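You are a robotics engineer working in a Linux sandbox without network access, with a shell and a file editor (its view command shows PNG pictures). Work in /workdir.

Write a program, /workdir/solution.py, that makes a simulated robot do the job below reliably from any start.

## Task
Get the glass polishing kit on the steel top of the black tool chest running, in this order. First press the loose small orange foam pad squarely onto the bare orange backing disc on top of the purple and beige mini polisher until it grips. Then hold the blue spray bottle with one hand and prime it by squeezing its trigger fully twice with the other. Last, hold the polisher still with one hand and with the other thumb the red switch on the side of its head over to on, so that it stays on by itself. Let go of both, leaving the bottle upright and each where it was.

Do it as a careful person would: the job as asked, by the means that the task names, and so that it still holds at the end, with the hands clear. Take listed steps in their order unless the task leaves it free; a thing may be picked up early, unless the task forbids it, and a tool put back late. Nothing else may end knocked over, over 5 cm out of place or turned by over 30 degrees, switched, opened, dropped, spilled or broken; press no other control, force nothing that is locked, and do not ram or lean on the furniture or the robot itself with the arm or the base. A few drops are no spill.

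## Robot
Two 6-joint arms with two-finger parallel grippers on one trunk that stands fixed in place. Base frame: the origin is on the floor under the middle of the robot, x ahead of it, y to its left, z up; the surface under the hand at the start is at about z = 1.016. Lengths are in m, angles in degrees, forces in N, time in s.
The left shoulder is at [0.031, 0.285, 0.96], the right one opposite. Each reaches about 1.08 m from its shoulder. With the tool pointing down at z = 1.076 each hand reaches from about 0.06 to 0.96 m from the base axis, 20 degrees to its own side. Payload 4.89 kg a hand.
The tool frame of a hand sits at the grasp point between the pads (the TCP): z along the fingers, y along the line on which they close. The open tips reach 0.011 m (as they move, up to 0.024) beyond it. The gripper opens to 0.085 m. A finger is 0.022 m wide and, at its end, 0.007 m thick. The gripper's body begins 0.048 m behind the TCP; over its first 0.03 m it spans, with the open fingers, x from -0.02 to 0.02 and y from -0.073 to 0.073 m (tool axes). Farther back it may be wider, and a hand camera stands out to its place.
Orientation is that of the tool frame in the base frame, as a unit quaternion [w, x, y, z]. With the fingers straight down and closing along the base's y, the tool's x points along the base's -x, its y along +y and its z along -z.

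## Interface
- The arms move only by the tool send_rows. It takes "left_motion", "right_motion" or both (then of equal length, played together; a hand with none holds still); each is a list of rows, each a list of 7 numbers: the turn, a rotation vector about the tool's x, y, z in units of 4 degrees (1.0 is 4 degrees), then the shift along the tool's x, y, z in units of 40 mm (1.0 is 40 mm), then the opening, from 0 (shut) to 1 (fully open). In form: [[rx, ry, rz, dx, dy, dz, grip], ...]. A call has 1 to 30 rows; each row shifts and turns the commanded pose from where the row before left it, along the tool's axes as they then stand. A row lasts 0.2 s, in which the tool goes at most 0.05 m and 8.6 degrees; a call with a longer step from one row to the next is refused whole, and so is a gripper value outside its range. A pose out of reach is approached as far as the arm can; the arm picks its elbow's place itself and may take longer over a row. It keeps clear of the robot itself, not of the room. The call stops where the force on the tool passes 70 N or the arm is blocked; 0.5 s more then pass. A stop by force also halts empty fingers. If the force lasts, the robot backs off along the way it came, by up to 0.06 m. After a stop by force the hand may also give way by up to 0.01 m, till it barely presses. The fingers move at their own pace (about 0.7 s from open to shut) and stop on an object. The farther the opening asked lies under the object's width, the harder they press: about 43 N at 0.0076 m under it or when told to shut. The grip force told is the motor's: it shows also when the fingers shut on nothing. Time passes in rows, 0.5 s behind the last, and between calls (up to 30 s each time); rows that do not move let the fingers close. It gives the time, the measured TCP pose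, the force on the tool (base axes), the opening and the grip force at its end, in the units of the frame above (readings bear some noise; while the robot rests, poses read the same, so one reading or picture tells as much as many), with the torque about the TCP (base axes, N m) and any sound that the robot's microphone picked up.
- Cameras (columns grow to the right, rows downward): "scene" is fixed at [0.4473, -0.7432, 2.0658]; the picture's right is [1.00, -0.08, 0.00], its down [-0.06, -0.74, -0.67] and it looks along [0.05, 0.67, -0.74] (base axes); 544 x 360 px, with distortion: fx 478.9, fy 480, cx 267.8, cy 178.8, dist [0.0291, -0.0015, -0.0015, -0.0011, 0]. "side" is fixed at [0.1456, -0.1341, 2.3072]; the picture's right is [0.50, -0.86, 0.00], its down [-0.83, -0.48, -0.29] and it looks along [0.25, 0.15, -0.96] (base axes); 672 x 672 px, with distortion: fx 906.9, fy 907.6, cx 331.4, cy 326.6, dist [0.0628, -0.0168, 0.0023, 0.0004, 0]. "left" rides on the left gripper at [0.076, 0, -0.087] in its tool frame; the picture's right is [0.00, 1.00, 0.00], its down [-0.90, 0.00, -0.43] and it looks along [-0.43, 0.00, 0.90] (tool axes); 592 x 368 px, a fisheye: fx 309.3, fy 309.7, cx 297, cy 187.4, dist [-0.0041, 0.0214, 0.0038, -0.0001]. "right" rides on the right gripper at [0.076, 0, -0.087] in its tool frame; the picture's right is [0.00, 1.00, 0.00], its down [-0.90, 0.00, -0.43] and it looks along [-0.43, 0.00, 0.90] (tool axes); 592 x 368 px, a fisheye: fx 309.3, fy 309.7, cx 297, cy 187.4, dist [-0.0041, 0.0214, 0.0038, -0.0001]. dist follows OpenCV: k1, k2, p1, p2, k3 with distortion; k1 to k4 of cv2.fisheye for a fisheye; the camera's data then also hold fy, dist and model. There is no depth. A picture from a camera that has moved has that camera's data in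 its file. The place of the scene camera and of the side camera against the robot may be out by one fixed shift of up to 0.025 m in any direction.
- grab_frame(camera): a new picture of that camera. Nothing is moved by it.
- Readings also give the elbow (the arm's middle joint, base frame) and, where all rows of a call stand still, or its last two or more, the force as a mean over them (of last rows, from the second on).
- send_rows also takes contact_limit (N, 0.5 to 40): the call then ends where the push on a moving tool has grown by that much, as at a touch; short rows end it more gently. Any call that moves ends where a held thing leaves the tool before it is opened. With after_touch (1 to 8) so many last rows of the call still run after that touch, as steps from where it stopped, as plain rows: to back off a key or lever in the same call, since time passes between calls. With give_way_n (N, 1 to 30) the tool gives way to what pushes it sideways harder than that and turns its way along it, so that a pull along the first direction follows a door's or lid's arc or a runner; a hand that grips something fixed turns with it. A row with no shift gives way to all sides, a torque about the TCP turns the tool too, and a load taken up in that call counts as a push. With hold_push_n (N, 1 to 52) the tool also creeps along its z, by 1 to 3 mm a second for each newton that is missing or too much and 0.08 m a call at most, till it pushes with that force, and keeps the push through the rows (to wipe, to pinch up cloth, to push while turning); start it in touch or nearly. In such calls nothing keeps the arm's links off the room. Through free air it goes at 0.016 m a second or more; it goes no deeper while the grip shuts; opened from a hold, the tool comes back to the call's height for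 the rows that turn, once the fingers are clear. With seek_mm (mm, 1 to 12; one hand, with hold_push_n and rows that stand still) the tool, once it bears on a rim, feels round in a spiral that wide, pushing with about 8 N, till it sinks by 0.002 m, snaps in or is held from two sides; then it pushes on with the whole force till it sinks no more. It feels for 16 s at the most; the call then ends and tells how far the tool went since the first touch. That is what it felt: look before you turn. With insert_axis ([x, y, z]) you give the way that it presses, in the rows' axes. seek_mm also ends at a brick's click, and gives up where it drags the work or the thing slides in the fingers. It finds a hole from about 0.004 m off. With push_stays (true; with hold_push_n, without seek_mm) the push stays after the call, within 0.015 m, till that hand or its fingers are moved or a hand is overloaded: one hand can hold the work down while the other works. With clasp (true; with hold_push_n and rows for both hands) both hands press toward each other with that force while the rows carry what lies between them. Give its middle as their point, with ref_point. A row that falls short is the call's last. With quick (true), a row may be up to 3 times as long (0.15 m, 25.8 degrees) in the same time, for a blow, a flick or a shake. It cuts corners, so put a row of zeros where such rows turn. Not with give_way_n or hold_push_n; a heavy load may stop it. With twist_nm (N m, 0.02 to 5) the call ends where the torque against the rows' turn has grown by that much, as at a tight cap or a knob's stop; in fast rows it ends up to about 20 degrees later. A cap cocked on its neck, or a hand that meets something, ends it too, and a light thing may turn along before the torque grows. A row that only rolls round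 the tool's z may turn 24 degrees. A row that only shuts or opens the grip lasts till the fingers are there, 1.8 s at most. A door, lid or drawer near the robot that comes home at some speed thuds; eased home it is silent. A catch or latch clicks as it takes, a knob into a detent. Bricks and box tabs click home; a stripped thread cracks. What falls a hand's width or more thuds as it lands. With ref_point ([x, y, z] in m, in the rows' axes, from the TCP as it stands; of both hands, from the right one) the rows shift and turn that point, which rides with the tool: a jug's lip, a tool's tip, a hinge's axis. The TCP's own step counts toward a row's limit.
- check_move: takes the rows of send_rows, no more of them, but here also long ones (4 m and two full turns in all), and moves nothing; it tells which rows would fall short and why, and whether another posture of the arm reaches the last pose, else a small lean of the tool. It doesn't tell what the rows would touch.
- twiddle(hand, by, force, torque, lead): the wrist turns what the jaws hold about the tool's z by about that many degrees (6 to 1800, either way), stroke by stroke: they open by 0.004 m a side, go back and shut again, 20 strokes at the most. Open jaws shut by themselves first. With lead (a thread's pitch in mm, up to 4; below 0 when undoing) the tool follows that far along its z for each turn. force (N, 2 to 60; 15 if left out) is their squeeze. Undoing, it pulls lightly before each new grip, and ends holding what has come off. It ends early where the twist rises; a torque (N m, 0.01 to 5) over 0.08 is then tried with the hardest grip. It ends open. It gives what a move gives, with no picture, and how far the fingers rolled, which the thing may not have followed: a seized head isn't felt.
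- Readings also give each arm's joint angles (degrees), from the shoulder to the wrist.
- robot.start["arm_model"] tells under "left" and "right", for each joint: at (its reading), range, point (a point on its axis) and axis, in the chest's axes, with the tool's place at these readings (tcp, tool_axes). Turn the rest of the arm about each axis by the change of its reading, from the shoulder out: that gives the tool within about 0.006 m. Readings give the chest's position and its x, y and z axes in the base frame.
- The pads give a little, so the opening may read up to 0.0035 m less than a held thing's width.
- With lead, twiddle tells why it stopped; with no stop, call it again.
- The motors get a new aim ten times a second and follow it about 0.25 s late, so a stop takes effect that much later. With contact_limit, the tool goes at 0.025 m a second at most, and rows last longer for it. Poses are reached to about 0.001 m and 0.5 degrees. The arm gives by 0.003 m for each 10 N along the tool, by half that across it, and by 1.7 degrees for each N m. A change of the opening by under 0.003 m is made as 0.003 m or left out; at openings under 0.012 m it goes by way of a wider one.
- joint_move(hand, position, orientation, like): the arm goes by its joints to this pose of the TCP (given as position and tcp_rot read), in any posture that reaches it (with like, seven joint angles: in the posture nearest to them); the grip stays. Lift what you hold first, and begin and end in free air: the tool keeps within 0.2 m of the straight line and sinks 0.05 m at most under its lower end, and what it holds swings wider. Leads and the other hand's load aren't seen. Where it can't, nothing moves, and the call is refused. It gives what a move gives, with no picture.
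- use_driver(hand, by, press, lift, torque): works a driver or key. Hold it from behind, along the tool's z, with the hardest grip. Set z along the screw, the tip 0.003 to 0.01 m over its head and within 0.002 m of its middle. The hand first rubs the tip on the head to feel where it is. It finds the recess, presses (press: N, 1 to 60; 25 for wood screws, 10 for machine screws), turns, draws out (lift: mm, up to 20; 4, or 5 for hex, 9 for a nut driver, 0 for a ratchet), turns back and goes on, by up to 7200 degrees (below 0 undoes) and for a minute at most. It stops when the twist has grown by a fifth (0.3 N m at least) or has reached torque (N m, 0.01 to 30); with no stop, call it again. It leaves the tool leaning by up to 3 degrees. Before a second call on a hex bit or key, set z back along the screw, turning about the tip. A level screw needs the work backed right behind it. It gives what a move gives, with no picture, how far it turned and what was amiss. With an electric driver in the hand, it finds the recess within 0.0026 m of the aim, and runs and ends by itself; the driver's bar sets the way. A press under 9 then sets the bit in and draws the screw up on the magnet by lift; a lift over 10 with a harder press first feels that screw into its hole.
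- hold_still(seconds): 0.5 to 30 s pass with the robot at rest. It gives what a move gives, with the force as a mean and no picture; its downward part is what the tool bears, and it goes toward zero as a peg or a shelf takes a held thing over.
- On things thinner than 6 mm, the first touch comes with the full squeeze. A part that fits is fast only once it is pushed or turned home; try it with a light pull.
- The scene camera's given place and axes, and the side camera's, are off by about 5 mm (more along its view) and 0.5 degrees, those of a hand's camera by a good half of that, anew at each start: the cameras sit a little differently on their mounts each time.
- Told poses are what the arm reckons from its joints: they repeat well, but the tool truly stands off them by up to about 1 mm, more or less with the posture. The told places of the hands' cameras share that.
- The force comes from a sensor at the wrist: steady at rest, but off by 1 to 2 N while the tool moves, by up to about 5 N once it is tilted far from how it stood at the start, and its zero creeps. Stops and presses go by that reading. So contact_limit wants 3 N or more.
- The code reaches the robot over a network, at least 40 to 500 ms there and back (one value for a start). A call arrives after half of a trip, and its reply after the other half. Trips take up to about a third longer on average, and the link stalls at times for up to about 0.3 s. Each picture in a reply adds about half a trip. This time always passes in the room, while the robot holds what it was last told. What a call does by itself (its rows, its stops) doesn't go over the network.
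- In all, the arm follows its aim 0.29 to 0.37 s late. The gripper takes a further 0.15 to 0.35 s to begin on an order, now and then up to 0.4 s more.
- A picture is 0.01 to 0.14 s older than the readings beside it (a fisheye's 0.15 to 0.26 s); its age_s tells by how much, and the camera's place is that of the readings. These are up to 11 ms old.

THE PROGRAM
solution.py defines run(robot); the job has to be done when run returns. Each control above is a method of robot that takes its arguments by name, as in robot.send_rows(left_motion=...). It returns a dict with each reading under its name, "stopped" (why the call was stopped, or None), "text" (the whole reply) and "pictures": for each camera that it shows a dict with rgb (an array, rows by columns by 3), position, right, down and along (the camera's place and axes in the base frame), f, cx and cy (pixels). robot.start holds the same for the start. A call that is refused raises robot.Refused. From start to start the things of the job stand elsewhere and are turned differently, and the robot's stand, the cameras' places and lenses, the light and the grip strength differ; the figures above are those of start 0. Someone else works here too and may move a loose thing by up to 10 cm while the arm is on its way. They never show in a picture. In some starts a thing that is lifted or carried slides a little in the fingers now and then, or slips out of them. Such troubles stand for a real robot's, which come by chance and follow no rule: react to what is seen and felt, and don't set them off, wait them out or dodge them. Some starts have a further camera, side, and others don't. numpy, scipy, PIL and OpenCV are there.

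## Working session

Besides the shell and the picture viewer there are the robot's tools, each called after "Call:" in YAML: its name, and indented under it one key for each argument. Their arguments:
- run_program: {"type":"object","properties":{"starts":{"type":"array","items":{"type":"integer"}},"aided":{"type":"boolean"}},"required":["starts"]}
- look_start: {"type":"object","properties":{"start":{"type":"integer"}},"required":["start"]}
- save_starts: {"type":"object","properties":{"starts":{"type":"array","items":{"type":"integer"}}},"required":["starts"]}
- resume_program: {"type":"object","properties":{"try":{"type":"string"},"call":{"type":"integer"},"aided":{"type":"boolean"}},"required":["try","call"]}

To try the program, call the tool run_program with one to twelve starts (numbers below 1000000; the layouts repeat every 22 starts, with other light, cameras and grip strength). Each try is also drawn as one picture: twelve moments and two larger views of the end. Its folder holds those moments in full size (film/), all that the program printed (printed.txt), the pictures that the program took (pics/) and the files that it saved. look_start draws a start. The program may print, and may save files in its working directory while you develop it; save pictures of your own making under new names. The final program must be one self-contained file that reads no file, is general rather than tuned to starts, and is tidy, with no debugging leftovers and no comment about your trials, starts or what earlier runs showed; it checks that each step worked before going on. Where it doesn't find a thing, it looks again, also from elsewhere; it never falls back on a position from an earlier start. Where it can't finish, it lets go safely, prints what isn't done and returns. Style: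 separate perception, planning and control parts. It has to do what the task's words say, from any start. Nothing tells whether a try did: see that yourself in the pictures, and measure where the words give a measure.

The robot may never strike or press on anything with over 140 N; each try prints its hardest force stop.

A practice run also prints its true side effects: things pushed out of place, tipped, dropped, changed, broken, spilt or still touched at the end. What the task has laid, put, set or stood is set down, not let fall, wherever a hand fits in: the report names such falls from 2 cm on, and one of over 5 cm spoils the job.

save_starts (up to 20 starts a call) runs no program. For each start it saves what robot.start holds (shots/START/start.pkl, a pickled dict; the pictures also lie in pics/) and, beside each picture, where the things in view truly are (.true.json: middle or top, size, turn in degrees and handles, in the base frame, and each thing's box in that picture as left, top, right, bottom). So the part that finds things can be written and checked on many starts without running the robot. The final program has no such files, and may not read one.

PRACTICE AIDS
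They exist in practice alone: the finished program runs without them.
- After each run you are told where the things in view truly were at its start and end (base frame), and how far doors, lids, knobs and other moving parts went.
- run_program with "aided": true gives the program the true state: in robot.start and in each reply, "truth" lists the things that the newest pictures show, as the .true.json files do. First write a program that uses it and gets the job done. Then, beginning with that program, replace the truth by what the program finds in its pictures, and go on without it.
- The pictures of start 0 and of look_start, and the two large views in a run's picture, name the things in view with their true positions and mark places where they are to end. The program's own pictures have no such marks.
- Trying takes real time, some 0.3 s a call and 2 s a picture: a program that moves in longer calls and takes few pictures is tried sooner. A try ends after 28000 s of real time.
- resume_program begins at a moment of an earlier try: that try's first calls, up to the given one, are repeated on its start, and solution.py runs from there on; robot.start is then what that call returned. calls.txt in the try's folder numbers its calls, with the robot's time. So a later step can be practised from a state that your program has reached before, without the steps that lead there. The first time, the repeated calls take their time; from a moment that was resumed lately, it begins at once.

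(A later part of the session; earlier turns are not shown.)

```bash
cd /workdir && sed -n 1,520p main.py
```

```text
"""Fit the pad to the mini polisher, prime the spray bottle and switch the polisher on.

Lengths are in metres, angles in degrees, forces in newtons. A thing's place is
[x, y, z, heading] of its foot in the base frame.
"""
import contextlib
import heapq
import itertools
import re
from collections import namedtuple

import cv2
import numpy as np
from scipy.ndimage import map_coordinates, maximum_filter
from scipy.spatial.transform import Rotation


class Unfinished(Exception):
    """The job can't be carried on."""


class Slipped(Exception):
    """The pad has left the fingers."""


# ----------------------------------------------------------------------------------------------
# Geometry
# ----------------------------------------------------------------------------------------------

TOP = 1.016
UP = np.array([0.0, 0.0, 1.0])
OPEN = 0.085
SIDES = ("left", "right")

Pose = namedtuple("Pose", "position axes")


def other(side):
    return SIDES[1 - SIDES.index(side)]


def unit(vectors):
    return vectors / (np.linalg.norm(vectors, axis=-1, keepdims=True) + 1e-12)


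def wrapped(angle):
    return (angle + 180.0) % 360.0 - 180.0


def apart(first, second):
    """The horizontal distance between two points or places."""
    return float(np.hypot(first[0] - second[0], first[1] - second[1]))


def level(heading):
    """The horizontal unit vector with this heading."""
    return np.array([np.cos(np.radians(heading)), np.sin(np.radians(heading)), 0.0])


def bearing(vector):
    return float(np.degrees(np.arctan2(vector[1], vector[0])))


def turn(axis, angle):
    return cv2.Rodrigues(np.radians(angle) * np.asarray(axis, float))[0]


def turn_between(first, second):
    """The rotation vector, in radians and the first axes, that leads to the second axes."""
    return Rotation.from_matrix(first.T @ second).as_rotvec()


def pointing(heading, dip):
    """Tool axes with the fingers along a heading, dipped below level, and the camera beneath."""
    return turn(UP, heading) @ turn([0, 1, 0], 90.0 + dip)


def heading_of(axes):
    return bearing(np.cross(axes[:, 1], UP))


def moved(pose, shift):
    return Pose(pose.position + shift, pose.axes)


def backed(pose, distance):
    return moved(pose, -distance * pose.axes[:, 2])


def between(start, end, step, angle):
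    """Evenly spaced poses on the straight way from start (left out) to end."""
    shift, rotation = end.position - start.position, turn_between(start.axes, end.axes)
    count = int(max(np.linalg.norm(shift) / step, np.degrees(np.linalg.norm(rotation)) / angle)) + 1
    return [Pose(start.position + shift * share, start.axes @ cv2.Rodrigues(rotation * share)[0])
            for share in np.arange(1, count + 1) / count]


def put(place, points):
    """Points given in a thing's own axes, in the base frame."""
    return np.asarray(points, float) @ turn(UP, place[3]).T + place[:3]


def rings(profile, count=48):
    """Points on level circles about the z axis, given as (radius, height)."""
    return np.array([radius * level(angle) + height * UP for radius, height in profile
                     for angle in np.arange(count) * 360.0 / count])


def oval(length, width, centre):
    """Points on a level ellipse with these half axes."""
    return rings([(1.0, 0.0)]) * (length, width, 0.0) + centre


def barrel(radius, start, end, height):
    """Points on the two ends of a cylinder that lies along x."""
    return rings([(radius, start), (radius, end)], 24)[:, [2, 0, 1]] + height * UP


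def lattice(xs, ys, zs):
    return np.array(list(itertools.product(xs, ys, zs)), float)


# ----------------------------------------------------------------------------------------------
# The things, each in its own axes
# ----------------------------------------------------------------------------------------------

# Ranges of hue, saturation and brightness, the mix of red, green and blue that shows the edges,
# and the colour that it turns into where it is overexposed.
Colour = namedtuple("Colour", "hue saturation brightness mix glare", defaults=(None, None))
ORANGE = Colour((12, 46), (0.42, 1.0), (0.20, 2.0), (1, 0, -1))
RED = Colour((340, 10), (0.40, 1.0), (0.18, 2.0), (1, -1, 0))
PURPLE = Colour((280, 338), (0.14, 0.6), (0.12, 2.0), (0.6, -1, 0.4))
BEIGE = Colour((28, 80), (0.06, 0.34), (0.30, 2.0))
BLUE = Colour((188, 226), (0.26, 0.8), (0.22, 2.0), (-1, 0, 1),
              Colour((172, 198), (0.10, 0.8), (0.93, 2.0)))
NAVY = Colour((212, 245), (0.42, 1.0), (0.12, 2.0), (-0.5, -0.5, 1))
BLACK = Colour((0, 359.99), (0.0, 0.3), (0.0, 0.6))

# A convex part of one colour; `ends(x, y, z)` tells where on its outline the colour ends.
Part = namedtuple("Part", "colour points ends", defaults=(lambda x, y, z: z > 0,))
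# A box with its upright edges rounded by `radius`, which adds to its half sizes.
Solid = namedtuple("Solid", "centre half radius")
# `inside` shows `colour` and `outside` doesn't, with x toward the camera; `marks` tell the heading.
Thing = namedtuple("Thing", "name colour inside outside marks parts solids")

PAD_HEIGHT = 0.023
DISC_HEIGHT = 0.099
HANDLE = (0.084, 0.0, 0.030)
SWITCH_ON = (-0.012, 0.045, 0.031)
LAMP = (-0.029, 0.038, 0.031)
BOTTLE_WAIST = (0.0, 0.0, 0.090)
TRIGGER = (0.047, 0.0, 0.165)

DISC_PART = Part(ORANGE, rings([(0.0357, 0.096), (0.0357, 0.091)]), lambda x, y, z: z > 0.0955)
STACK_PART = Part(ORANGE, rings([(0.0391, 0.118), (0.0357, 0.091)]), lambda x, y, z: z > 0.117)
GRIP_PART = Part(PURPLE, barrel(0.0305, 0.040, 0.098, 0.030),
                 lambda x, y, z: abs(x - 0.068) < 0.018)
SWITCH_PART = Part(RED, np.vstack([lattice((-0.0126,), (0.0398, 0.0452), (0.0232, 0.0378)),
                                   lattice((0.0126,), (0.0398, 0.0416), (0.0232, 0.0378))]))

# x runs from the disc toward the battery, y toward the side with the switch.
POLISHER = Thing(
    "polisher", ORANGE, rings([(0.0, 0.098), (0.014, 0.098), (0.027, 0.098)], 8),
    rings([(0.058, 0.098)], 16),
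    [(PURPLE, lattice((0.06, 0.075, 0.09), (-0.015, 0.0, 0.015), (0.04,))),
     (BEIGE, lattice((0.155, 0.19, 0.225), (-0.022, 0.0, 0.022), (0.095,)))],
    [DISC_PART, GRIP_PART, SWITCH_PART],
    [Solid((0.0, 0.0, 0.0495), (0.0, 0.0, 0.0495), 0.037),
     Solid((0.0, 0.0, 0.032), (0.035, 0.028, 0.032), 0.010),
     Solid((0.090, 0.0, 0.031), (0.050, 0.030, 0.031), 0.0),
     Solid((0.191, 0.0, 0.050), (0.052, 0.037, 0.050), 0.0),
     Solid((0.221, 0.012, 0.054), (0.0, 0.0, 0.054), 0.007),
     Solid((0.255, 0.0, 0.022), (0.012, 0.012, 0.012), 0.0)])
POLISHER_WITH_PAD = POLISHER._replace(
    inside=POLISHER.inside + 0.012 * UP, outside=rings([(0.062, 0.110)], 16),
    parts=[STACK_PART, GRIP_PART, SWITCH_PART],
    solids=POLISHER.solids + [Solid((0.0, 0.0, 0.110), (0.0, 0.0, 0.011), 0.039)])
POLISHER_SIDE = POLISHER_WITH_PAD._replace(parts=[SWITCH_PART])

PAD = Thing(
    "pad", ORANGE, rings([(0.0, 0.02), (0.014, 0.02), (0.028, 0.02)], 8),
    rings([(0.060, 0.014)], 16), [],
    [Part(ORANGE, rings([(0.0393, 0.022), (0.036, 0.002)]), lambda x, y, z: z > 0.021)],
    [Solid((0.0, 0.0, 0.0115), (0.0, 0.0, 0.0115), 0.038)])
# Squashed between fingers that close along y.
HELD_PAD = PAD._replace(parts=[Part(ORANGE, np.vstack([
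    oval(0.0400, 0.0263, (-0.0015, 0.0, 0.0205)), oval(0.0349, 0.0251, (-0.0015, 0.0, 0.0015))]))])

# The ways in which a fallen pad can lie: its middle, and the direction that its white felt faces.
Lie = namedtuple("Lie", "middle felt")
LIES = [Lie((TOP + 0.0115) * UP, -UP), Lie((TOP + 0.0115) * UP, UP)]
LIES += [Lie((TOP + 0.038) * UP, level(heading)) for heading in range(0, 360, 8)]
# On its rim, x along its axis.
STANDING_PAD = PAD._replace(solids=[Solid((0.0, 0.0, 0.038), (0.012, 0.038, 0.038), 0.0)])

# x runs along the nozzle.
BOTTLE = Thing(
    "bottle", BLUE,
    np.array([(0.75 * radius, side * radius, height) for side in (-0.6, 0.0, 0.6)
              for radius, height in ((0.033, 0.122), (0.029, 0.136), (0.023, 0.150))]),
    np.vstack([lattice((0.0,), (-0.053, 0.053), (0.10, 0.12, 0.14)),
               lattice((0.0,), (-0.038, 0.038), (0.165,)),
               lattice((0.0,), (-0.008, 0.008), (0.195, 0.215))]),
    [(NAVY, lattice((0.055, 0.060), (-0.003, 0.003), (0.214,))),
     (BLACK, lattice((0.025, 0.035, 0.045), (-0.003, 0.003), (0.212,)))],
    [Part(BLUE, rings([(0.0353, 0.112), (0.0307, 0.130), (0.024, 0.145), (0.0173, 0.160),
                       (0.0134, 0.171)]),
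          lambda x, y, z: (z < 0.160) & ((z > 0.113) | (abs(x) > 0.025))),
     Part(NAVY, barrel(0.0076, 0.053, 0.0622, 0.214))],
    [Solid((0.0, 0.0, 0.066), (0.0, 0.0, 0.066), 0.035),
     Solid((0.0, 0.0, 0.160), (0.0, 0.0, 0.030), 0.024),
     Solid((0.0165, 0.0, 0.211), (0.050, 0.011, 0.013), 0.0)])


# ----------------------------------------------------------------------------------------------
# Perception
# ----------------------------------------------------------------------------------------------

WORK_AREA = ((0.30, -0.55), (1.05, 0.65))
CLEAR_FIT = 0.75

Sighting = namedtuple("Sighting", "place spread shown")


class View:
    """One picture, white-balanced, with its camera model."""

    def __init__(self, camera, picture):
        self.camera = camera
        self.position = np.array(picture["position"], float)
        self.axes = np.array([picture["right"], picture["down"], picture["along"]], float).T
        self.focal = np.array([picture["f"], picture.get("fy", picture["f"])], float)
        self.centre = np.array([picture["cx"], picture["cy"]], float)
        self.dist = np.r_[np.array(picture.get("dist", []), float), np.zeros(5)]
        self.fisheye = picture.get("model") == "fisheye"
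        rgb = cv2.GaussianBlur(np.asarray(picture["rgb"], np.float32) / 255, (0, 0), 0.9)
        bright = rgb.max(axis=2)
        grey = rgb[(bright - rgb.min(axis=2) < 0.25 * bright) & (bright > 0.15) & (bright < 0.92)]
        if len(grey) > 500:
            rgb *= np.median(grey.mean(axis=1, keepdims=True) / grey, axis=0)
        self.rgb = rgb
        self.hsv = cv2.cvtColor(rgb, cv2.COLOR_RGB2HSV)
        self.masks = {}

    def project(self, points):
        x, y, z = np.moveaxis((points - self.position) @ self.axes, -1, 0)
        k = self.dist
        if self.fisheye:
            radius = np.hypot(x, y) + 1e-12
            angle = np.minimum(np.arctan2(radius, z), 1.5)
            s = angle ** 2
            scale = angle * (1 + s * (k[0] + s * (k[1] + s * (k[2] + s * k[3])))) / radius
            u, v = x * scale, y * scale
        else:
            x, y = (np.clip(c / np.maximum(z, 1e-6), -1.2, 1.2) for c in (x, y))
            s = x * x + y * y
            scale = 1 + s * (k[0] + s * (k[1] + s * k[4]))
            u = x * scale + 2 * k[2] * x * y + k[3] * (s + 2 * x * x)
            v = y * scale + 2 * k[3] * x * y + k[2] * (s + 2 * y * y)
        return np.stack([u, v], axis=-1) * self.focal + self.centre

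    def holds(self, pixels):
        return np.all((pixels > 2) & (pixels < np.array(self.rgb.shape[1::-1]) - 3), axis=-1)

    def mask(self, colour):
        if colour not in self.masks:
            hue, saturation, brightness = np.moveaxis(self.hsv, -1, 0)
            mask = (hue - colour.hue[0]) % 360 <= (colour.hue[1] - colour.hue[0]) % 360
            mask &= (saturation >= colour.saturation[0]) & (saturation <= colour.saturation[1])
            mask &= (brightness >= colour.brightness[0]) & (brightness <= colour.brightness[1])
            mask = mask.astype(np.float32)
            if colour.glare:
                mask = np.maximum(mask, self.mask(colour.glare))
                highlights = cv2.morphologyEx(mask, cv2.MORPH_CLOSE, np.ones((15, 15)))
                mask = np.maximum(mask, highlights * (brightness > colour.glare.brightness[0]))
            self.masks[colour] = mask
        return self.masks[colour]

    def share(self, colour, points):
        """For each set of points, the share of them that show the colour."""
        return sample(self.mask(colour), self.project(points)).mean(axis=-1)

    def screened(self, point, balls):
        """Whether one of the balls (x, y, z, radius) stands between the camera and the point."""
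        sight, offsets = unit(point - self.position), balls[:, :3] - self.position
        depth = offsets @ sight
        aside = np.linalg.norm(offsets - depth[:, None] * sight, axis=1)
        return bool(np.any((aside < balls[:, 3]) & (depth > 0)
                           & (depth < np.linalg.norm(point - self.position))))

    def pixels_per_metre(self, point):
        return self.focal[0] / np.linalg.norm(point - self.position)


def sample(image, pixels):
    return map_coordinates(image, [pixels[..., 1], pixels[..., 0]], order=1)


def spot(view, thing, area, height, screens):
    """Where in the area the thing's colours fit the picture best: (score, place)."""
    x, y = np.meshgrid(*(np.arange(low, high, 0.006) for low, high in zip(*area)))
    feet = np.stack([x, y, np.full_like(x, height)], axis=-1)
    ahead = unit((view.position - feet) * (1, 1, 0))[..., None, :]

    def share(points):
        return view.share(thing.colour, feet[..., None, :] + points[:, :1] * ahead
                          + points[:, 1:2] * np.cross(UP, ahead) + points[:, 2:] * UP)

    fit = share(thing.inside) * (1 - share(thing.outside)) ** 3
    smooth = cv2.GaussianBlur(fit, (0, 0), 1.0)
    peaks = map(tuple, np.argwhere((smooth == maximum_filter(smooth, 7)) & (fit > 0.3)))
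    best = (0.0, None)
    for peak in sorted(peaks, key=lambda peak: -smooth[peak])[:12]:
        if view.screened(feet[peak] + thing.inside[:, 2].mean() * UP, screens):
            continue
        places = [np.r_[feet[peak], heading] for heading in np.arange(0.0, 360.0, 4.0)]
        marked = np.ones(len(places))
        for colour, points in thing.marks:
            marked *= 0.1 + 0.9 * view.share(colour, np.array([put(p, points) for p in places]))
        score = fit[peak] * (0.3 + 0.7 * np.sqrt(marked.max()))
        if score > best[0]:
            best = (score, places[np.argmax(np.roll(marked, 1) + marked + np.roll(marked, -1))])
    return best


def locate(views, thing, screens):
    """The thing's rough place on the top that most pictures agree on, or None."""
    votes = []
    for view in views:
        score, place = spot(view, thing, WORK_AREA, TOP, screens)
        if score > 0.5:
            votes.append((score * (1.5 if view.camera in SIDES else 1.0), place))
    if not votes:
        return None
    groups = [[vote for vote in votes if apart(vote[1], place) < 0.05] for _, place in votes]
    weights, places = map(np.array, zip(*max(groups, key=lambda g: sum(w for w, _ in g))))
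    return np.r_[np.average(places[:, :3], axis=0, weights=weights), places[weights.argmax(), 3]]


def outline(view, part, place):
    """Points on the part's outline, in the thing's axes, and their outward normals in pixels."""
    rays = put(place, part.points) - view.position
    sight = unit(rays.mean(axis=0))
    across = unit(np.cross(sight, view.axes[:, 1]))
    flat = rays @ np.c_[across, np.cross(sight, across)] / np.maximum(rays @ sight, 1e-3)[:, None]
    corners = part.points[cv2.convexHull(flat.astype(np.float32), returnPoints=False)[:, 0]]
    points, tangents = [], []
    for start, end in zip(corners, np.roll(corners, -1, axis=0)):
        count = int(np.linalg.norm(end - start) / 0.003) + 1
        points += [start + (end - start) * (k + 0.5) / count for k in range(count)]
        tangents += [unit(end - start)] * count
    points, tangents = np.array(points), np.array(tangents)
    pixels = view.project(put(place, points))
    along = view.project(put(place, points + 0.001 * tangents)) - pixels
    normals = unit(along[:, ::-1] * (1, -1))
    normals *= np.sign(np.sum(normals * (pixels - pixels.mean(axis=0)), axis=1))[:, None]
    keep = part.ends(*points.T) & view.holds(pixels)
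    return points[keep], normals[keep]


def edges(view, colour, pixels, normals, reach):
    """How far out along each normal the colour ends, in pixels; NaN where it doesn't."""
    steps = np.arange(-reach - 3.0, reach + 3.01, 0.5)
    line = pixels[:, None] + steps[:, None] * normals[:, None]
    tone = sample(view.rgb @ np.float32(colour.mix), line)
    mask = sample(view.mask(colour), line)
    fall = tone[:, 4:-8] - tone[:, 8:-4]
    ends = (mask[:, :-12] > 0.5) & (mask[:, 12:] < 0.5) & view.holds(line[:, 12:])
    rows = np.arange(len(pixels))
    peak = np.clip(np.argmax(fall * ends, axis=1), 1, fall.shape[1] - 2)
    before, top, after = (fall[rows, peak + k] for k in (-1, 0, 1))
    fine = np.clip(0.5 * (after - before) / np.maximum(2 * top - before - after, 1e-6), -1, 1)
    sharp = ends[rows, peak] & (top > 0.2 * tone[rows, peak]) & (top > 0.012)
    return np.where(sharp, steps[peak + 6] + 0.5 * fine, np.nan)


def refine(view, thing, guess):
    """Fits the outlines of the thing's parts to the picture.

    Gives the place as this camera sees it, its covariance, and for each part the share of its
    outline that lies on an edge.
    """
    place = guess.copy()
    prior = np.diag(1 / np.array([0.03, 0.03, 0.008, 30.0]) ** 2)
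    nudges = np.diag([1e-4, 1e-4, 1e-4, 0.1])
    for reach in (0.012, 0.008, 0.004, 0.003, 0.002):
        slopes, gaps, shown = [], [], []
        for part in thing.parts:
            points, normals = outline(view, part, place)
            pixels = view.project(put(place, points))
            scale = view.pixels_per_metre(put(place, part.points.mean(axis=0)))
            gap = edges(view, part.colour, pixels, normals, max(3, round(reach * scale)))
            slope = np.stack([np.sum((view.project(put(place + nudge, points)) - pixels) * normals,
                                     axis=1) / nudge.sum() for nudge in nudges], axis=1)
            share = np.sum(np.abs(gap) < 1.0 + 0.001 * scale) / max(len(gap), 20)
            used = np.isfinite(gap) & (share > 0.4 or reach > 0.0035)
            slopes.append(slope[used])
            gaps.append(gap[used])
            shown.append(share * (share > 0.4))
        slope, gap, step = np.vstack(slopes), np.concatenate(gaps), np.zeros(4)
        for tolerance in np.geomspace(400 * reach + 1, 1.0, 6):
            weight = 0.5 / (1 + ((gap - slope @ step) / tolerance) ** 2)
            certainty = slope.T @ (slope * weight[:, None]) + prior
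            step = np.linalg.solve(certainty, slope.T @ (weight * gap) + prior @ (guess - place))
        place = place + step
    ray = put(place, thing.parts[0].points.mean(axis=0)) - view.position
    spread = np.linalg.inv(certainty) + np.diag([0.0007, 0.0007, 0.0007, 0.7]) ** 2
    spread[:3, :3] += np.outer(0.012 * ray, 0.012 * ray)
    spread += np.diag([0.03, 0.03, 0.03, 30.0]) ** 2 * max(0.0, CLEAR_FIT - shown[0]) ** 2
    return Sighting(place, spread, shown)


def recognise(view, thing, expected, screens):
    """The better of the thing's fit at its expected place and a clear fit around it, or None."""
    guesses = [expected]
    _, found = spot(view, thing, (expected[:2] - 0.14, expected[:2] + 0.14), expected[2], screens)
    if found is not None:
        guesses += [found, np.r_[found[:3], expected[3]]]
    sightings = [s for s in (refine(view, thing, guess) for guess in guesses)
                 if s.shown[0] > (0.0 if apart(s.place, expected) < 0.025 else CLEAR_FIT)
                 and abs(s.place[2] - expected[2]) < 0.016]
    if not sightings:
        return None
    best = max(sum(s.shown) for s in sightings)
    return next(s for s in sightings if sum(s.shown) > best - 0.15)


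def held_pad_shift(view, expected):
    """How far, level, the pad in the fingers is from its expected place; zero if that is unclear.

    Across the closing line the picture is vaguer than the grasp, so there only a slide counts.
    """
    sighting = refine(view, HELD_PAD, expected)
    if sighting.shown[0] < CLEAR_FIT:
        return np.zeros(3)
    across, closing = level(expected[3]), level(expected[3] + 90)
    shift = (sighting.place - expected)[:3]
    slide = shift @ across if abs(shift @ across) > 0.002 else 0.0
    return slide * across + (shift @ closing) * closing


def pad_silhouette(view, lie):
    """Where in the picture a pad that lies like this shows orange."""
    across = unit(np.cross(lie.felt, (0.6, 0.0, 0.8)))
    circle = rings([(1.0, 0.0)], 24) @ np.array([across, np.cross(lie.felt, across), lie.felt])
    foam, felt = (view.project(lie.middle + radius * circle + offset * lie.felt)
                  for radius, offset in ((0.0393, -0.0105), (0.0365, 0.0100)))
    layers = [(np.vstack([foam, felt]), 1)]
    if lie.felt @ (view.position - lie.middle) > 0.010:
        layers.append((felt, 0))
    image = np.zeros(view.rgb.shape[:2], np.uint8)
    for pixels, value in layers:
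        cv2.fillConvexPoly(image, cv2.convexHull(np.int32(16 * pixels)), value, shift=4)
    return image


def centroid(image):
    moments = cv2.moments(image, binaryImage=True)
    return np.array([moments["m10"], moments["m01"]]) / max(moments["m00"], 1.0)


def match_lie(view, blob, lie):
    """Slides a pad that lies like this onto the blob: (how well they overlap, where it lies)."""
    slope = (view.project(lie.middle + 0.001 * np.eye(3)[:2]) - view.project(lie.middle)).T / 0.001
    target = centroid(blob)
    for _ in range(3):
        shift = np.linalg.solve(slope, target - centroid(pad_silhouette(view, lie)))
        lie = lie._replace(middle=lie.middle + np.r_[np.clip(shift, -0.04, 0.04), 0.0])
    drawn = pad_silhouette(view, lie)
    return np.count_nonzero(drawn & blob) / np.count_nonzero(drawn | blob), lie


def fallen_pad(views, screens):
    """How the pad lies on the top by all the pictures, and where by the closest one; or None."""
    spots = lattice(*(np.arange(low, high, 0.01) for low, high in zip(*WORK_AREA)), [TOP + 0.025])
    scales, fits = [], []
    for view in views:
        _, labels, stats, centres = cv2.connectedComponentsWithStats(np.uint8(view.mask(ORANGE)))
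        pixels = view.project(spots)
        for label in range(1, len(stats)):
            misses = np.linalg.norm(pixels - centres[label], axis=1)
            near = spots[misses.argmin()]
            scale = view.pixels_per_metre(near)
            area = stats[label, cv2.CC_STAT_AREA] / scale ** 2
            on_top = misses.min() < 0.01 * scale and not view.screened(near, screens)
            if on_top and 0.0004 < area < 0.009:
                blob = np.uint8(labels == label)
                scales.append(scale)
                fits.append([match_lie(view, blob, Lie(lie.middle + near * (1, 1, 0), lie.felt))
                             for lie in LIES])
    best, found = (0.0, 0.0), None
    for alike in zip(*fits):
        for scale, (overlap, lie) in zip(scales, alike):
            support = sum(fit ** 6 for fit, seen in alike if apart(seen.middle, lie.middle) < 0.05)
            if overlap > 0.65 and (support, overlap * scale) > best:
                best, found = (support, overlap * scale), lie
    return found


def lamp_lit(view, place):
    """Whether the lamp on the polisher's head shines; unlit, it is a dark spot on the housing."""
    patch = rings([(radius, 0.0) for radius in np.arange(0.0005, 0.007, 0.001)], 16)[:, [0, 2, 1]]
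    green = sample(view.rgb[..., 1], view.project(put(place, patch + LAMP)))
    return bool(green.min() > 0.6 * np.median(green) and green.max() > 0.7)


class Tracker:
    """A Kalman filter over the things' places and the mounting errors of the hand cameras."""

    SLOTS = {"left": slice(0, 3), "right": slice(3, 6), "polisher": slice(6, 10),
             "bottle": slice(10, 14), "pad": slice(14, 18)}

    def __init__(self):
        self.state = np.zeros(18)
        self.spread = np.diag(np.r_[[0.003, 0.003, 0.005] * 2, np.ones(12)] ** 2)
        self.standing = {}

    def place(self, thing):
        return self.state[self.SLOTS[thing.name]].copy()
```

```bash
cd /workdir && sed -n 520,1010p main.py
```

```text
    def doubt(self, thing):
        """Standard deviations of the thing's place."""
        return np.sqrt(np.diag(self.spread)[self.SLOTS[thing.name]])

    def reset(self, thing, place, doubt, heading_doubt=30.0):
        slot = self.SLOTS[thing.name]
        self.state[slot] = place
        self.spread[slot, :] = self.spread[:, slot] = 0.0
        self.spread[slot, slot] = np.diag([doubt, doubt, 0.0007, heading_doubt]) ** 2
        self.standing[thing.name] = thing

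    def take_away(self, thing):
        self.standing.pop(thing.name, None)

    def centre_in(self, thing, grasp, point):
        """The closing fingers have brought this point of the thing midway between them."""
        place, closing = self.place(thing), unit(grasp.axes[:, 1] * (1, 1, 0))
        place[:3] += closing * (closing @ (grasp.position - put(place, point)))
        self.reset(thing, place, 0.002, max(2.0, self.doubt(thing)[3]))

    def apparent(self, view, place):
        """A place as it should appear to a hand camera."""
        return place - np.r_[view.axes @ self.state[self.SLOTS[view.camera]], 0.0]

    def corrected(self, view):
        """A hand camera's picture with the camera's mounting error taken out of its place."""
        view.position = view.position + view.axes @ self.state[self.SLOTS[view.camera]]
        return view

    def expected(self, view, thing):
        return self.apparent(view, self.place(thing))

    def update(self, view, thing, sighting):
        """Takes in a sighting; one that is far from what was expected starts the thing afresh."""
        link = np.zeros((4, len(self.state)))
        link[:, self.SLOTS[thing.name]] = np.eye(4)
        link[:3, self.SLOTS[view.camera]] = -view.axes

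        def compare():
            surprise = sighting.place - link @ self.state
            surprise[3] = wrapped(surprise[3])
            return surprise, np.linalg.inv(link @ self.spread @ link.T + sighting.spread)

        surprise, certainty = compare()
        if surprise @ certainty @ surprise > 25.0:
            self.reset(thing, self.place(thing) + surprise * (1, 1, 0, 1), 0.03)
            surprise, certainty = compare()
        gain = self.spread @ link.T @ certainty
        self.state = self.state + gain @ surprise
        self.spread = self.spread - gain @ link @ self.spread


# ----------------------------------------------------------------------------------------------
# Planning
# ----------------------------------------------------------------------------------------------

HOME = {"left": Pose(np.array([0.36, 0.33, TOP + 0.31]), pointing(0, 90)),
        "right": Pose(np.array([0.36, -0.28, TOP + 0.29]), pointing(0, 90))}
LOOKOUTS = [
    HOME,
    {"left": Pose(np.array([0.42, 0.46, TOP + 0.31]), pointing(-30, 70)),
     "right": Pose(np.array([0.48, -0.36, TOP + 0.22]), pointing(20, 75))},
    {"left": Pose(np.array([0.42, 0.18, TOP + 0.31]), pointing(15, 75)),
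     "right": Pose(np.array([0.48, -0.16, TOP + 0.24]), pointing(-15, 75))}]

# Balls (x, y, z, radius) in tool axes: the gripper's body with its camera, and a pad in its grip.
HAND_BALLS = np.array([
    (0.0, 0.0, -0.072, 0.024), (0.0, 0.0, -0.100, 0.034), (0.0, 0.0, -0.130, 0.042),
    (-0.038, 0.0, -0.100, 0.020), (0.058, 0.0, -0.122, 0.022),
    (0.087, -0.008, -0.102, 0.023), (0.087, 0.008, -0.102, 0.023)])
PAD_BALLS = np.c_[rings([(0.026, 0.012)], 8), np.full(8, 0.012)]
FINGER_BALLS = 6
MARGIN = 0.022
CARRY_HEIGHT = DISC_HEIGHT + 0.016
PAD_GRIP = 0.050
JOINT_MARGINS = (3, 3, 10, 3, 30, 3)
EASY_ELBOW = 36.0

# The steel top and the robot's mast in the base frame, and the wall cabinet from the polisher.
STEEL_TOP = Solid((0.85, 0.0, TOP - 0.5), (0.5, 0.9, 0.5), 0.0)
MAST = Solid((-0.105, 0.0, 1.0), (0.015, 0.0, 1.0), 0.045)
CABINET = Solid((0.36, -0.45, 0.974), (0.3, 0.5, 0.5), 0.0)

Stance = namedtuple("Stance", "joints opening")
Choice = namedtuple("Choice", "pose cost")


class Arm:
    """Kinematics and bulk of one arm."""

    def __init__(self, model, reading):
        chest, axes = np.array(reading["chest position"]), np.array(reading["chest axes"]).T
        self.used = [k for k, axis in enumerate(model["axis"]) if np.any(axis)]
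        self.rest, self.limits = (np.array(model[key], float)[self.used] for key in ("at", "range"))
        self.points = np.array(model["point"])[self.used] @ axes.T + chest
        self.directions = unit(np.array(model["axis"])[self.used] @ axes.T)
        self.tool = Pose(axes @ model["tcp"] + chest,
                         Rotation.from_matrix(axes @ np.array(model["tool_axes"]).T).as_matrix())

    def forward(self, joints):
        """The tool's pose, and a point and the direction of each joint's axis."""
        rotation, shift, points, directions = np.eye(3), np.zeros(3), [], []
        for point, direction, angle in zip(self.points, self.directions, joints - self.rest):
            points.append(rotation @ point + shift)
            directions.append(rotation @ direction)
            step = turn(directions[-1], angle)
            rotation, shift = step @ rotation, step @ (shift - points[-1]) + points[-1]
        tool = Pose(rotation @ self.tool.position + shift, rotation @ self.tool.axes)
        return tool, np.array(points), np.array(directions)

    def solve(self, joints, goal):
        """Joint angles near the given ones that reach the goal with ease, or None."""
        for _ in range(12):
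            tool, points, directions = self.forward(joints)
            error = np.r_[goal.position - tool.position,
                          0.3 * cv2.Rodrigues(goal.axes @ tool.axes.T)[0][:, 0]]
            if np.linalg.norm(error) < 0.001:
                spare = np.minimum(joints - self.limits[:, 0], self.limits[:, 1] - joints)
                inside = np.all(spare > JOINT_MARGINS)
                bent = np.linalg.norm(np.cross(directions[3], directions[5])) > 0.25
                return joints if inside and bent else None
            slope = np.r_[np.cross(directions, tool.position - points).T, 0.3 * directions.T]
            step = slope.T @ np.linalg.solve(slope @ slope.T + 1e-5 * np.eye(6), error)
            joints = joints + np.degrees(step * min(1.0, 0.3 / np.abs(step).max()))
        return None

    def follow(self, joints, goal, step=0.03, angle=8.0):
        """Joint angles along the straight way to the goal, or None."""
        track = []
        for pose in between(self.forward(joints)[0], goal, step, angle):
            joints = self.solve(joints, pose)
            if joints is None:
                return None
            track.append(joints)
        return track

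    def links(self, joints):
        """Balls that fill the arm up to its flange."""
        tool, (_, shoulder, elbow, forearm, wrist, flange), _ = self.forward(joints)
        aside, along = unit(wrist - forearm), tool.axes[:, 2]
        links = [(shoulder, elbow + 0.131 * aside, 0.060, 7),
                 (elbow + 0.09 * aside, elbow, 0.060, 3),
                 (elbow, forearm, 0.063, 14),
                 (forearm, wrist, 0.046, 5),
                 (wrist, flange - 0.1 * along, 0.046, 4),
                 (flange - 0.118 * along, flange, 0.043, 5)]
        return np.vstack([np.linspace((*start, radius), (*end, radius), count)
                          for start, end, radius, count in links])

    def balls(self, stance, laden=False):
        """Balls that fill the arm and its hand; those of the fingers come first."""
        half, tip = stance.opening / 2, 0.024 - 0.013 * (stance.opening / OPEN) ** 2
        finger = np.array([(0.005, half + 0.003, tip - 0.006, 0.006),
                           (-0.005, half + 0.003, tip - 0.006, 0.006),
                           (0.0, half + 0.007, tip - 0.032, 0.012),
                           (0.0, 0.032 + 0.5 * half, -0.060, 0.020)])
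        twin = finger * (1, -1, 1, 1)
        hand = np.vstack([finger[:3], twin[:3], finger[3], twin[3], HAND_BALLS]
                         + [PAD_BALLS] * laden)
        tool = self.forward(stance.joints)[0]
        hand[:, :3] = hand[:, :3] @ tool.axes.T + tool.position
        return np.vstack([hand, self.links(stance.joints)])


class Planner:
    """Chooses poses and ways that keep an arm off the room, the things and the other arm."""

    def __init__(self, start, tracker):
        self.arms = {side: Arm(start["arm_model"][side], start) for side in SIDES}
        self.tracker = tracker
        self.room = [("top", np.zeros(4), STEEL_TOP, 0.0), ("mast", np.zeros(4), MAST, 0.0)]
        self.barred = {side: [] for side in SIDES}

    def note_cabinet(self):
        """A wall cabinet overhangs the top from just behind where the polisher first stands."""
        place = np.r_[self.tracker.place(POLISHER)[:2], TOP, 0.0]
        self.room.append(("cabinet", place, CABINET, 0.0))

    def bar(self, side, pose):
        """The hand didn't get to this pose, so it is not to be turned this way again."""
        self.barred[side].append(pose.axes)

    def obstacles(self):
        """(name, place, solid, allowance) of all that stands still."""
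        found = list(self.room)
        for thing in self.tracker.standing.values():
            allowance = max(0.0, self.tracker.doubt(thing)[:2].max() - 0.003)
            found += [(thing.name, self.tracker.place(thing), s, allowance) for s in thing.solids]
        return found

    def gaps(self, side, stances, tracks, laden=False, touching=None):
        """For each of the arm's joint settings, its distance from each obstacle."""
        balls = np.array([self.arms[side].balls(Stance(joints, stances[side].opening), laden)
                          for joints in tracks])
        columns = []
        for name, place, solid, allowance in self.obstacles():
            near = balls[:, FINGER_BALLS:] if name == touching else balls
            offsets = (near[..., :3] - put(place, solid.centre)) @ turn(UP, place[3])
            over = np.abs(offsets) - solid.half
            flat = outside_by(over[..., 0], over[..., 1]) - solid.radius - allowance
            columns.append((outside_by(flat, over[..., 2]) - near[..., 3]).min(axis=1))
        if other(side) in stances:
            theirs = self.arms[other(side)].balls(stances[other(side)])
            spans = np.linalg.norm(balls[:, :, None, :3] - theirs[:, :3], axis=-1)
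            columns.append((spans - balls[:, :, None, 3] - theirs[:, 3]).min(axis=(1, 2)))
        return np.array(columns).T

    def posture(self, side, pose):
        """The joint angles with which the arm takes the pose when it comes from home, or None."""
        joints = self.arms[side].rest
        for goal in (HOME[side], pose):
            track = self.arms[side].follow(joints, goal, 0.15, 25.0)
            if track is None:
                return None
            joints = track[-1]
        return joints

    def choose(self, side, options, opening, thing, run_up, stances=None, sequel=None):
        """Of (pose, drawback) options for work on a thing, the one with the most room.

        `sequel(joints)` is the cost of what the other arm has to do meanwhile.
        """
        best = Choice(None, np.inf)
        stances = {**(stances or {}), side: Stance(None, opening)}
        for pose, drawback in sorted(options, key=lambda option: option[1]):
            if drawback >= best.cost:
                break
            if any(np.abs(pose.axes - axes).max() < 0.06 for axes in self.barred[side]):
                continue
            postures = [self.posture(side, pose), self.posture(side, backed(pose, run_up))]
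            if any(joints is None for joints in postures):
                continue
            gaps = self.gaps(side, stances, postures, touching=thing.name).min(axis=0)
            crowding = np.sum((np.maximum(0.0, MARGIN - gaps) / 0.012) ** 3)
            stretch = max(0.0, EASY_ELBOW - min(joints[2] for joints in postures))
            cost = drawback + crowding + (stretch / 8) ** 2
            if sequel and cost < best.cost:
                cost += sequel(postures[0])
            if cost < best.cost:
                best = Choice(pose, cost)
        if best.pose is None:
            raise Unfinished(f"the {side} hand can't reach the {thing.name}")
        return best

    def route(self, side, stances, goal, laden=False):
        """Corners of a short and roomy way to the goal, found by A* search, or None."""
        arm, joints, arrival = self.arms[side], stances[side].joints, self.posture(side, goal)
        if arrival is None:
            return None
        start = arm.forward(joints)[0]
        poses = [goal, HOME[side]] + waypoints(start, goal)
        first, last = self.gaps(side, stances, [joints, arrival], laden)

        def toll(track):
            """The cost of passing closer to things than the margin, or than the ends do."""
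            tools = np.array([arm.forward(joints)[0].position for joints in track])
            out, back = (np.linalg.norm(tools - end.position, axis=1, keepdims=True)
                         for end in (start, goal))
            wanted = np.minimum(MARGIN, np.minimum(first + 0.1 * out, last + 0.1 * back))
            gaps = self.gaps(side, stances, track, laden)
            if np.any(gaps < np.minimum(0.005, wanted - 0.005)):
                return np.inf
            return (max(0.0, np.max(wanted - gaps)) / 0.018) ** 2

        order, settled = itertools.count(), set()
        queue = [(0.0, next(order), 0.0, [], joints, True)]
        while queue:
            estimate, _, cost, way, joints, checked = heapq.heappop(queue)
            if way and way[-1] in settled:
                continue
            if not checked:
                track = arm.follow(joints, poses[way[-1]])
                extra = np.inf if track is None else toll(track)
                if extra < np.inf:
                    heapq.heappush(queue, (estimate + extra, next(order), cost + extra, way,
                                           track[-1], True))
            elif way[-1:] == [0]:
                return [poses[k] for k in way]
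            else:
                settled.update(way[-1:])
                here = poses[way[-1]] if way else start
                for k, pose in enumerate(poses):
                    spent = cost + stride(here, pose) + 0.04
                    heapq.heappush(queue, (spent + stride(pose, goal), next(order), spent,
                                           way + [k], joints, False))
        return None

    def over_disc(self, heading):
        """Looking down on the disc, the camera on the side away from the heading."""
        top, options = self.tracker.place(POLISHER)[:3] + DISC_HEIGHT * UP, []
        for lean in (0, 12, 24):
            axes = turn(level(110), -lean) @ pointing(heading, 90)
            options.append((backed(Pose(top, axes), 0.053), lean / 6))
        return self.choose("right", options, OPEN, POLISHER, 0.005).pose

    def pad_grasp(self):
        """Across the pad's rim; leaning where the arm can't reach straight down."""
        foot, options = self.tracker.place(PAD)[:3], []
        for heading, lean in itertools.product((0, 30, -30, 60, -60, 90, -90, 120), (0, 12, 24)):
            pinch = foot + (0.0145 + 0.011 * np.sin(np.radians(lean))) * UP
            options.append((backed(Pose(pinch, pointing(heading, 90 - lean)), 0.008),
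                            abs(heading) / 40 + lean / 12))
        run_up = 0.075 if foot[2] < TOP + 0.05 else 0.03
        return self.choose("right", options, OPEN, PAD, run_up).pose

    def fallen_pad_grasp(self, lie):
        """Across the rim; an overturned pad is taken at a slant, so that it can be turned far."""
        if lie.felt[2] < 0:
            return self.pad_grasp()
        if lie.felt[2] > 0:
            options = [(Pose(lie.middle + 0.008 * UP, pointing(heading, dip)), (150 - dip) / 10)
                       for heading, dip in itertools.product(range(-150, 180, 30), (150, 140, 130))]
        else:
            upright = [pointing(bearing(lie.felt) + flip, 90) for flip in (180, 0)]
            options = [(Pose(lie.middle, turn(level(110), -lean) @ axes), lean / 12)
                       for axes, lean in itertools.product(upright, (0, 12, 24))]
        options = [(backed(pose, 0.007), drawback) for pose, drawback in options]
        return self.choose("right", options, OPEN, PAD, 0.075).pose

    def pad_tipping(self, felt, spot):
        """The held pad on its rim at the spot, leaning toward its felt (given in tool axes)."""
        options = []
        for heading, dip in itertools.product(range(-150, 180, 30), (40, 50, 60, 120, 130)):
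            axes = pointing(heading, dip)
            options.append((Pose(spot + 0.040 * UP, axes),
                            20 * max(0.0, 0.6 + (axes @ felt)[2]) + abs(heading) / 90))
        return self.choose("right", options, OPEN, PAD, 0.06).pose

    def lifted(self, grasp, rise):
        """Straight over the right hand's grasp, by this much or as far as the arm reaches."""
        poses = [moved(grasp, share * rise * UP) for share in (1.0, 0.75, 0.5, 0.25)]
        return next((pose for pose in poses if self.posture("right", pose) is not None), poses[-1])

    def pad_over_disc(self, axes, hang, aside):
        """The held pad just higher than the disc, and aside so that the camera sees past it."""
        foot = self.tracker.place(POLISHER)[:3] + CARRY_HEIGHT * UP
        return Pose(foot + aside * level(heading_of(axes) - 40) - hang, axes)

    def over_bottle(self):
        """Looking down on the bottle from higher than its head."""
        top, options = self.tracker.place(BOTTLE)[:3] + 0.28 * UP, []
        for heading, dip in itertools.product((-25, 0, -50), (70, 60)):
            options.append((Pose(top - 0.06 * level(heading), pointing(heading, dip)),
                            abs(heading + 25) / 25 + (70 - dip) / 10))
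        return self.choose("left", options, OPEN, BOTTLE, 0.005).pose

    def bottle_grasp(self):
        """From the side, the fingers closing about the way in which the trigger is pushed."""
        place, options = self.tracker.place(BOTTLE), []
        for across, skew, dip in itertools.product((90, -90), (0, -15, 15, -30, 30), (30, 40)):
            axes = pointing(place[3] + across + skew, dip)
            leftward = max(0.0, axes[:, 2] @ level(95))
            drawback = (skew / 20) ** 2 + (dip - 30) / 10 + 3 * leftward
            if axes[0, 2] > -0.3:
                options.append((backed(Pose(put(place, BOTTLE_WAIST), axes), 0.004), drawback))
        return self.choose("left", options, OPEN, BOTTLE, 0.08).pose

    def trigger_touch(self, stances):
        """The shut fingers' upper edge on the trigger."""
        place, options = self.tracker.place(BOTTLE), []
        for skew, dip in itertools.product((0, -10, 10, -20, 20, -30, 30), (30, 36, 42, 25)):
            axes = pointing(place[3] + 180 + skew, dip)
            corner = np.clip(-0.0003 * skew, -0.006, 0.006)
            pose = Pose(put(place, TRIGGER) - axes @ (-0.011, corner, 0.024), axes)
            options.append((pose, abs(skew) / 8 + abs(dip - 30) / 12))
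        return self.choose("right", options, 0.0, BOTTLE, 0.075, stances).pose

    def polisher_holder(self):
        """The hand to hold the polisher with, so that both arms have the most room."""
        return min(SIDES, key=lambda side: cost_of(self.polisher_grasp, side))

    def polisher_grasp(self, side):
        """From above, between pad and battery, leaning off the pad."""
        place, options = self.tracker.place(POLISHER), []
        for flip, lean, roll in itertools.product((0, 180), (10, 5), (0, 8, -8, 16, -16)):
            axes = (turn(level(place[3]), roll) @ turn(level(place[3] + 90), lean)
                    @ pointing(place[3] + flip, 90))
            options.append((backed(Pose(put(place, HANDLE), axes), 0.010), (roll / 14) ** 2))
        return self.choose(side, options, OPEN, POLISHER, 0.115, sequel=lambda joints: cost_of(
            self.switch_touch, other(side), {side: Stance(joints, 0.06)}))

    def switch_touch(self, side, stances):
        """The shut fingers' upper edge on the end of the rocker that switches on.

        Skewed so that its outer corner leads, the edge has the most leverage and can't slide off.
        """
        place, options = self.tracker.place(POLISHER), []
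        for skew, dip in itertools.product((15, 8, 25, 0, -15), (55, 48)):
            axes = pointing(place[3] - 90 + skew, dip)
            edge = (-0.011, np.interp(skew, (-15, 0, 8), (0.0025, -0.002, -0.007)), 0.024)
            options.append((Pose(put(place, SWITCH_ON) - axes @ edge, axes),
                            abs(skew - 13) / 30 + (skew < 0) + (55 - dip) / 14))
        return self.choose(side, options, 0.0, POLISHER, 0.04, stances)


def cost_of(choose, *arguments):
    try:
        return choose(*arguments).cost
    except Unfinished:
        return np.inf


def waypoints(start, goal):
    """Poses behind and above the two ends of a way, and a spread of them around its middle."""
    poses = [moved(backed(end, back), rise * UP) for end in (start, goal) for back in (0.0, 0.08)
             for rise in (0.0, 0.04, 0.1, 0.17) if back or rise]
    middle = (start.position + goal.position) * (0.5, 0.5, 0.0)
    spread = lattice((-0.24, -0.12, 0.0), (-0.14, 0.0, 0.14), (TOP + 0.18, TOP + 0.30))
    return poses + [Pose(middle + offset, end.axes) for offset in spread for end in (start, goal)]


def stride(first, second):
    """The length of the straight way between two poses, its turn included."""
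    return float(np.linalg.norm(np.r_[second.position - first.position,
                                      0.1 * turn_between(first.axes, second.axes)]))


def outside_by(first, second):
    """Signed distance from a corner, given the signed distances from its two faces."""
    return (np.hypot(np.maximum(first, 0), np.maximum(second, 0))
            + np.minimum(np.maximum(first, second), 0))


# ----------------------------------------------------------------------------------------------
# Control
# ----------------------------------------------------------------------------------------------

class Link:
    """The robot with its latest readings and all that it has heard."""

    def __init__(self, robot):
        self.robot = robot
        self.reading = robot.start
        self.cameras = list(robot.start["pictures"])
        self.sounds = []

    def send(self, side, rows, **options):
        self.reading = self.robot.send_rows(**{f"{side}_motion": rows}, **options)
        self.listen(self.reading)
        return not self.reading["stopped"]

    def view(self, camera):
        reply = self.robot.grab_frame(camera=camera)
        self.listen(reply)
        return View(camera, reply["pictures"][camera])

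    def listen(self, reply):
        self.sounds += re.findall(r"heard: (.*)", reply.get("text") or "")

    def count(self, sound):
        return sum(line.count(sound) for line in self.sounds)


class Hand:
    """Straight moves and grips of one hand; `aim` is the pose that it was last sent to."""

    def __init__(self, link, side):
        self.link, self.side = link, side
        self.aim, self.opening = self.pose(), OPEN

    def read(self, name):
        return np.array(self.link.reading[f"{self.side}_{name}"], float)

    def pose(self):
        w, x, y, z = self.read("tcp_rot")
        return Pose(self.read("position"), Rotation.from_quat([x, y, z, w]).as_matrix())

    def row(self, rotation=(0, 0, 0), shift=(0, 0, 0)):
        return [float(v) for v in (*np.degrees(rotation) / 4, *np.divide(shift, 0.04),
                                   self.opening / OPEN)]

    def move(self, corners, step=0.045, **options):
        """Goes through the corners and comes to rest; False if something stopped it."""
        rows = []
        for corner in corners:
            for pose in between(self.aim, corner, step, 8.0):
                rows.append(self.row(turn_between(self.aim.axes, pose.axes),
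                                     self.aim.axes.T @ (pose.position - self.aim.position)))
                self.aim = pose
            rows.append(self.row())
        rows.append(self.row())
        for first in range(0, len(rows), 30):
            if not self.link.send(self.side, rows[first:first + 30], **options):
                self.aim = self.pose()
                return False
        return True

    def travel(self, corners, step=0.045):
        """A move through free air; False if the hand didn't get there."""
        if not self.move(corners, step):
```

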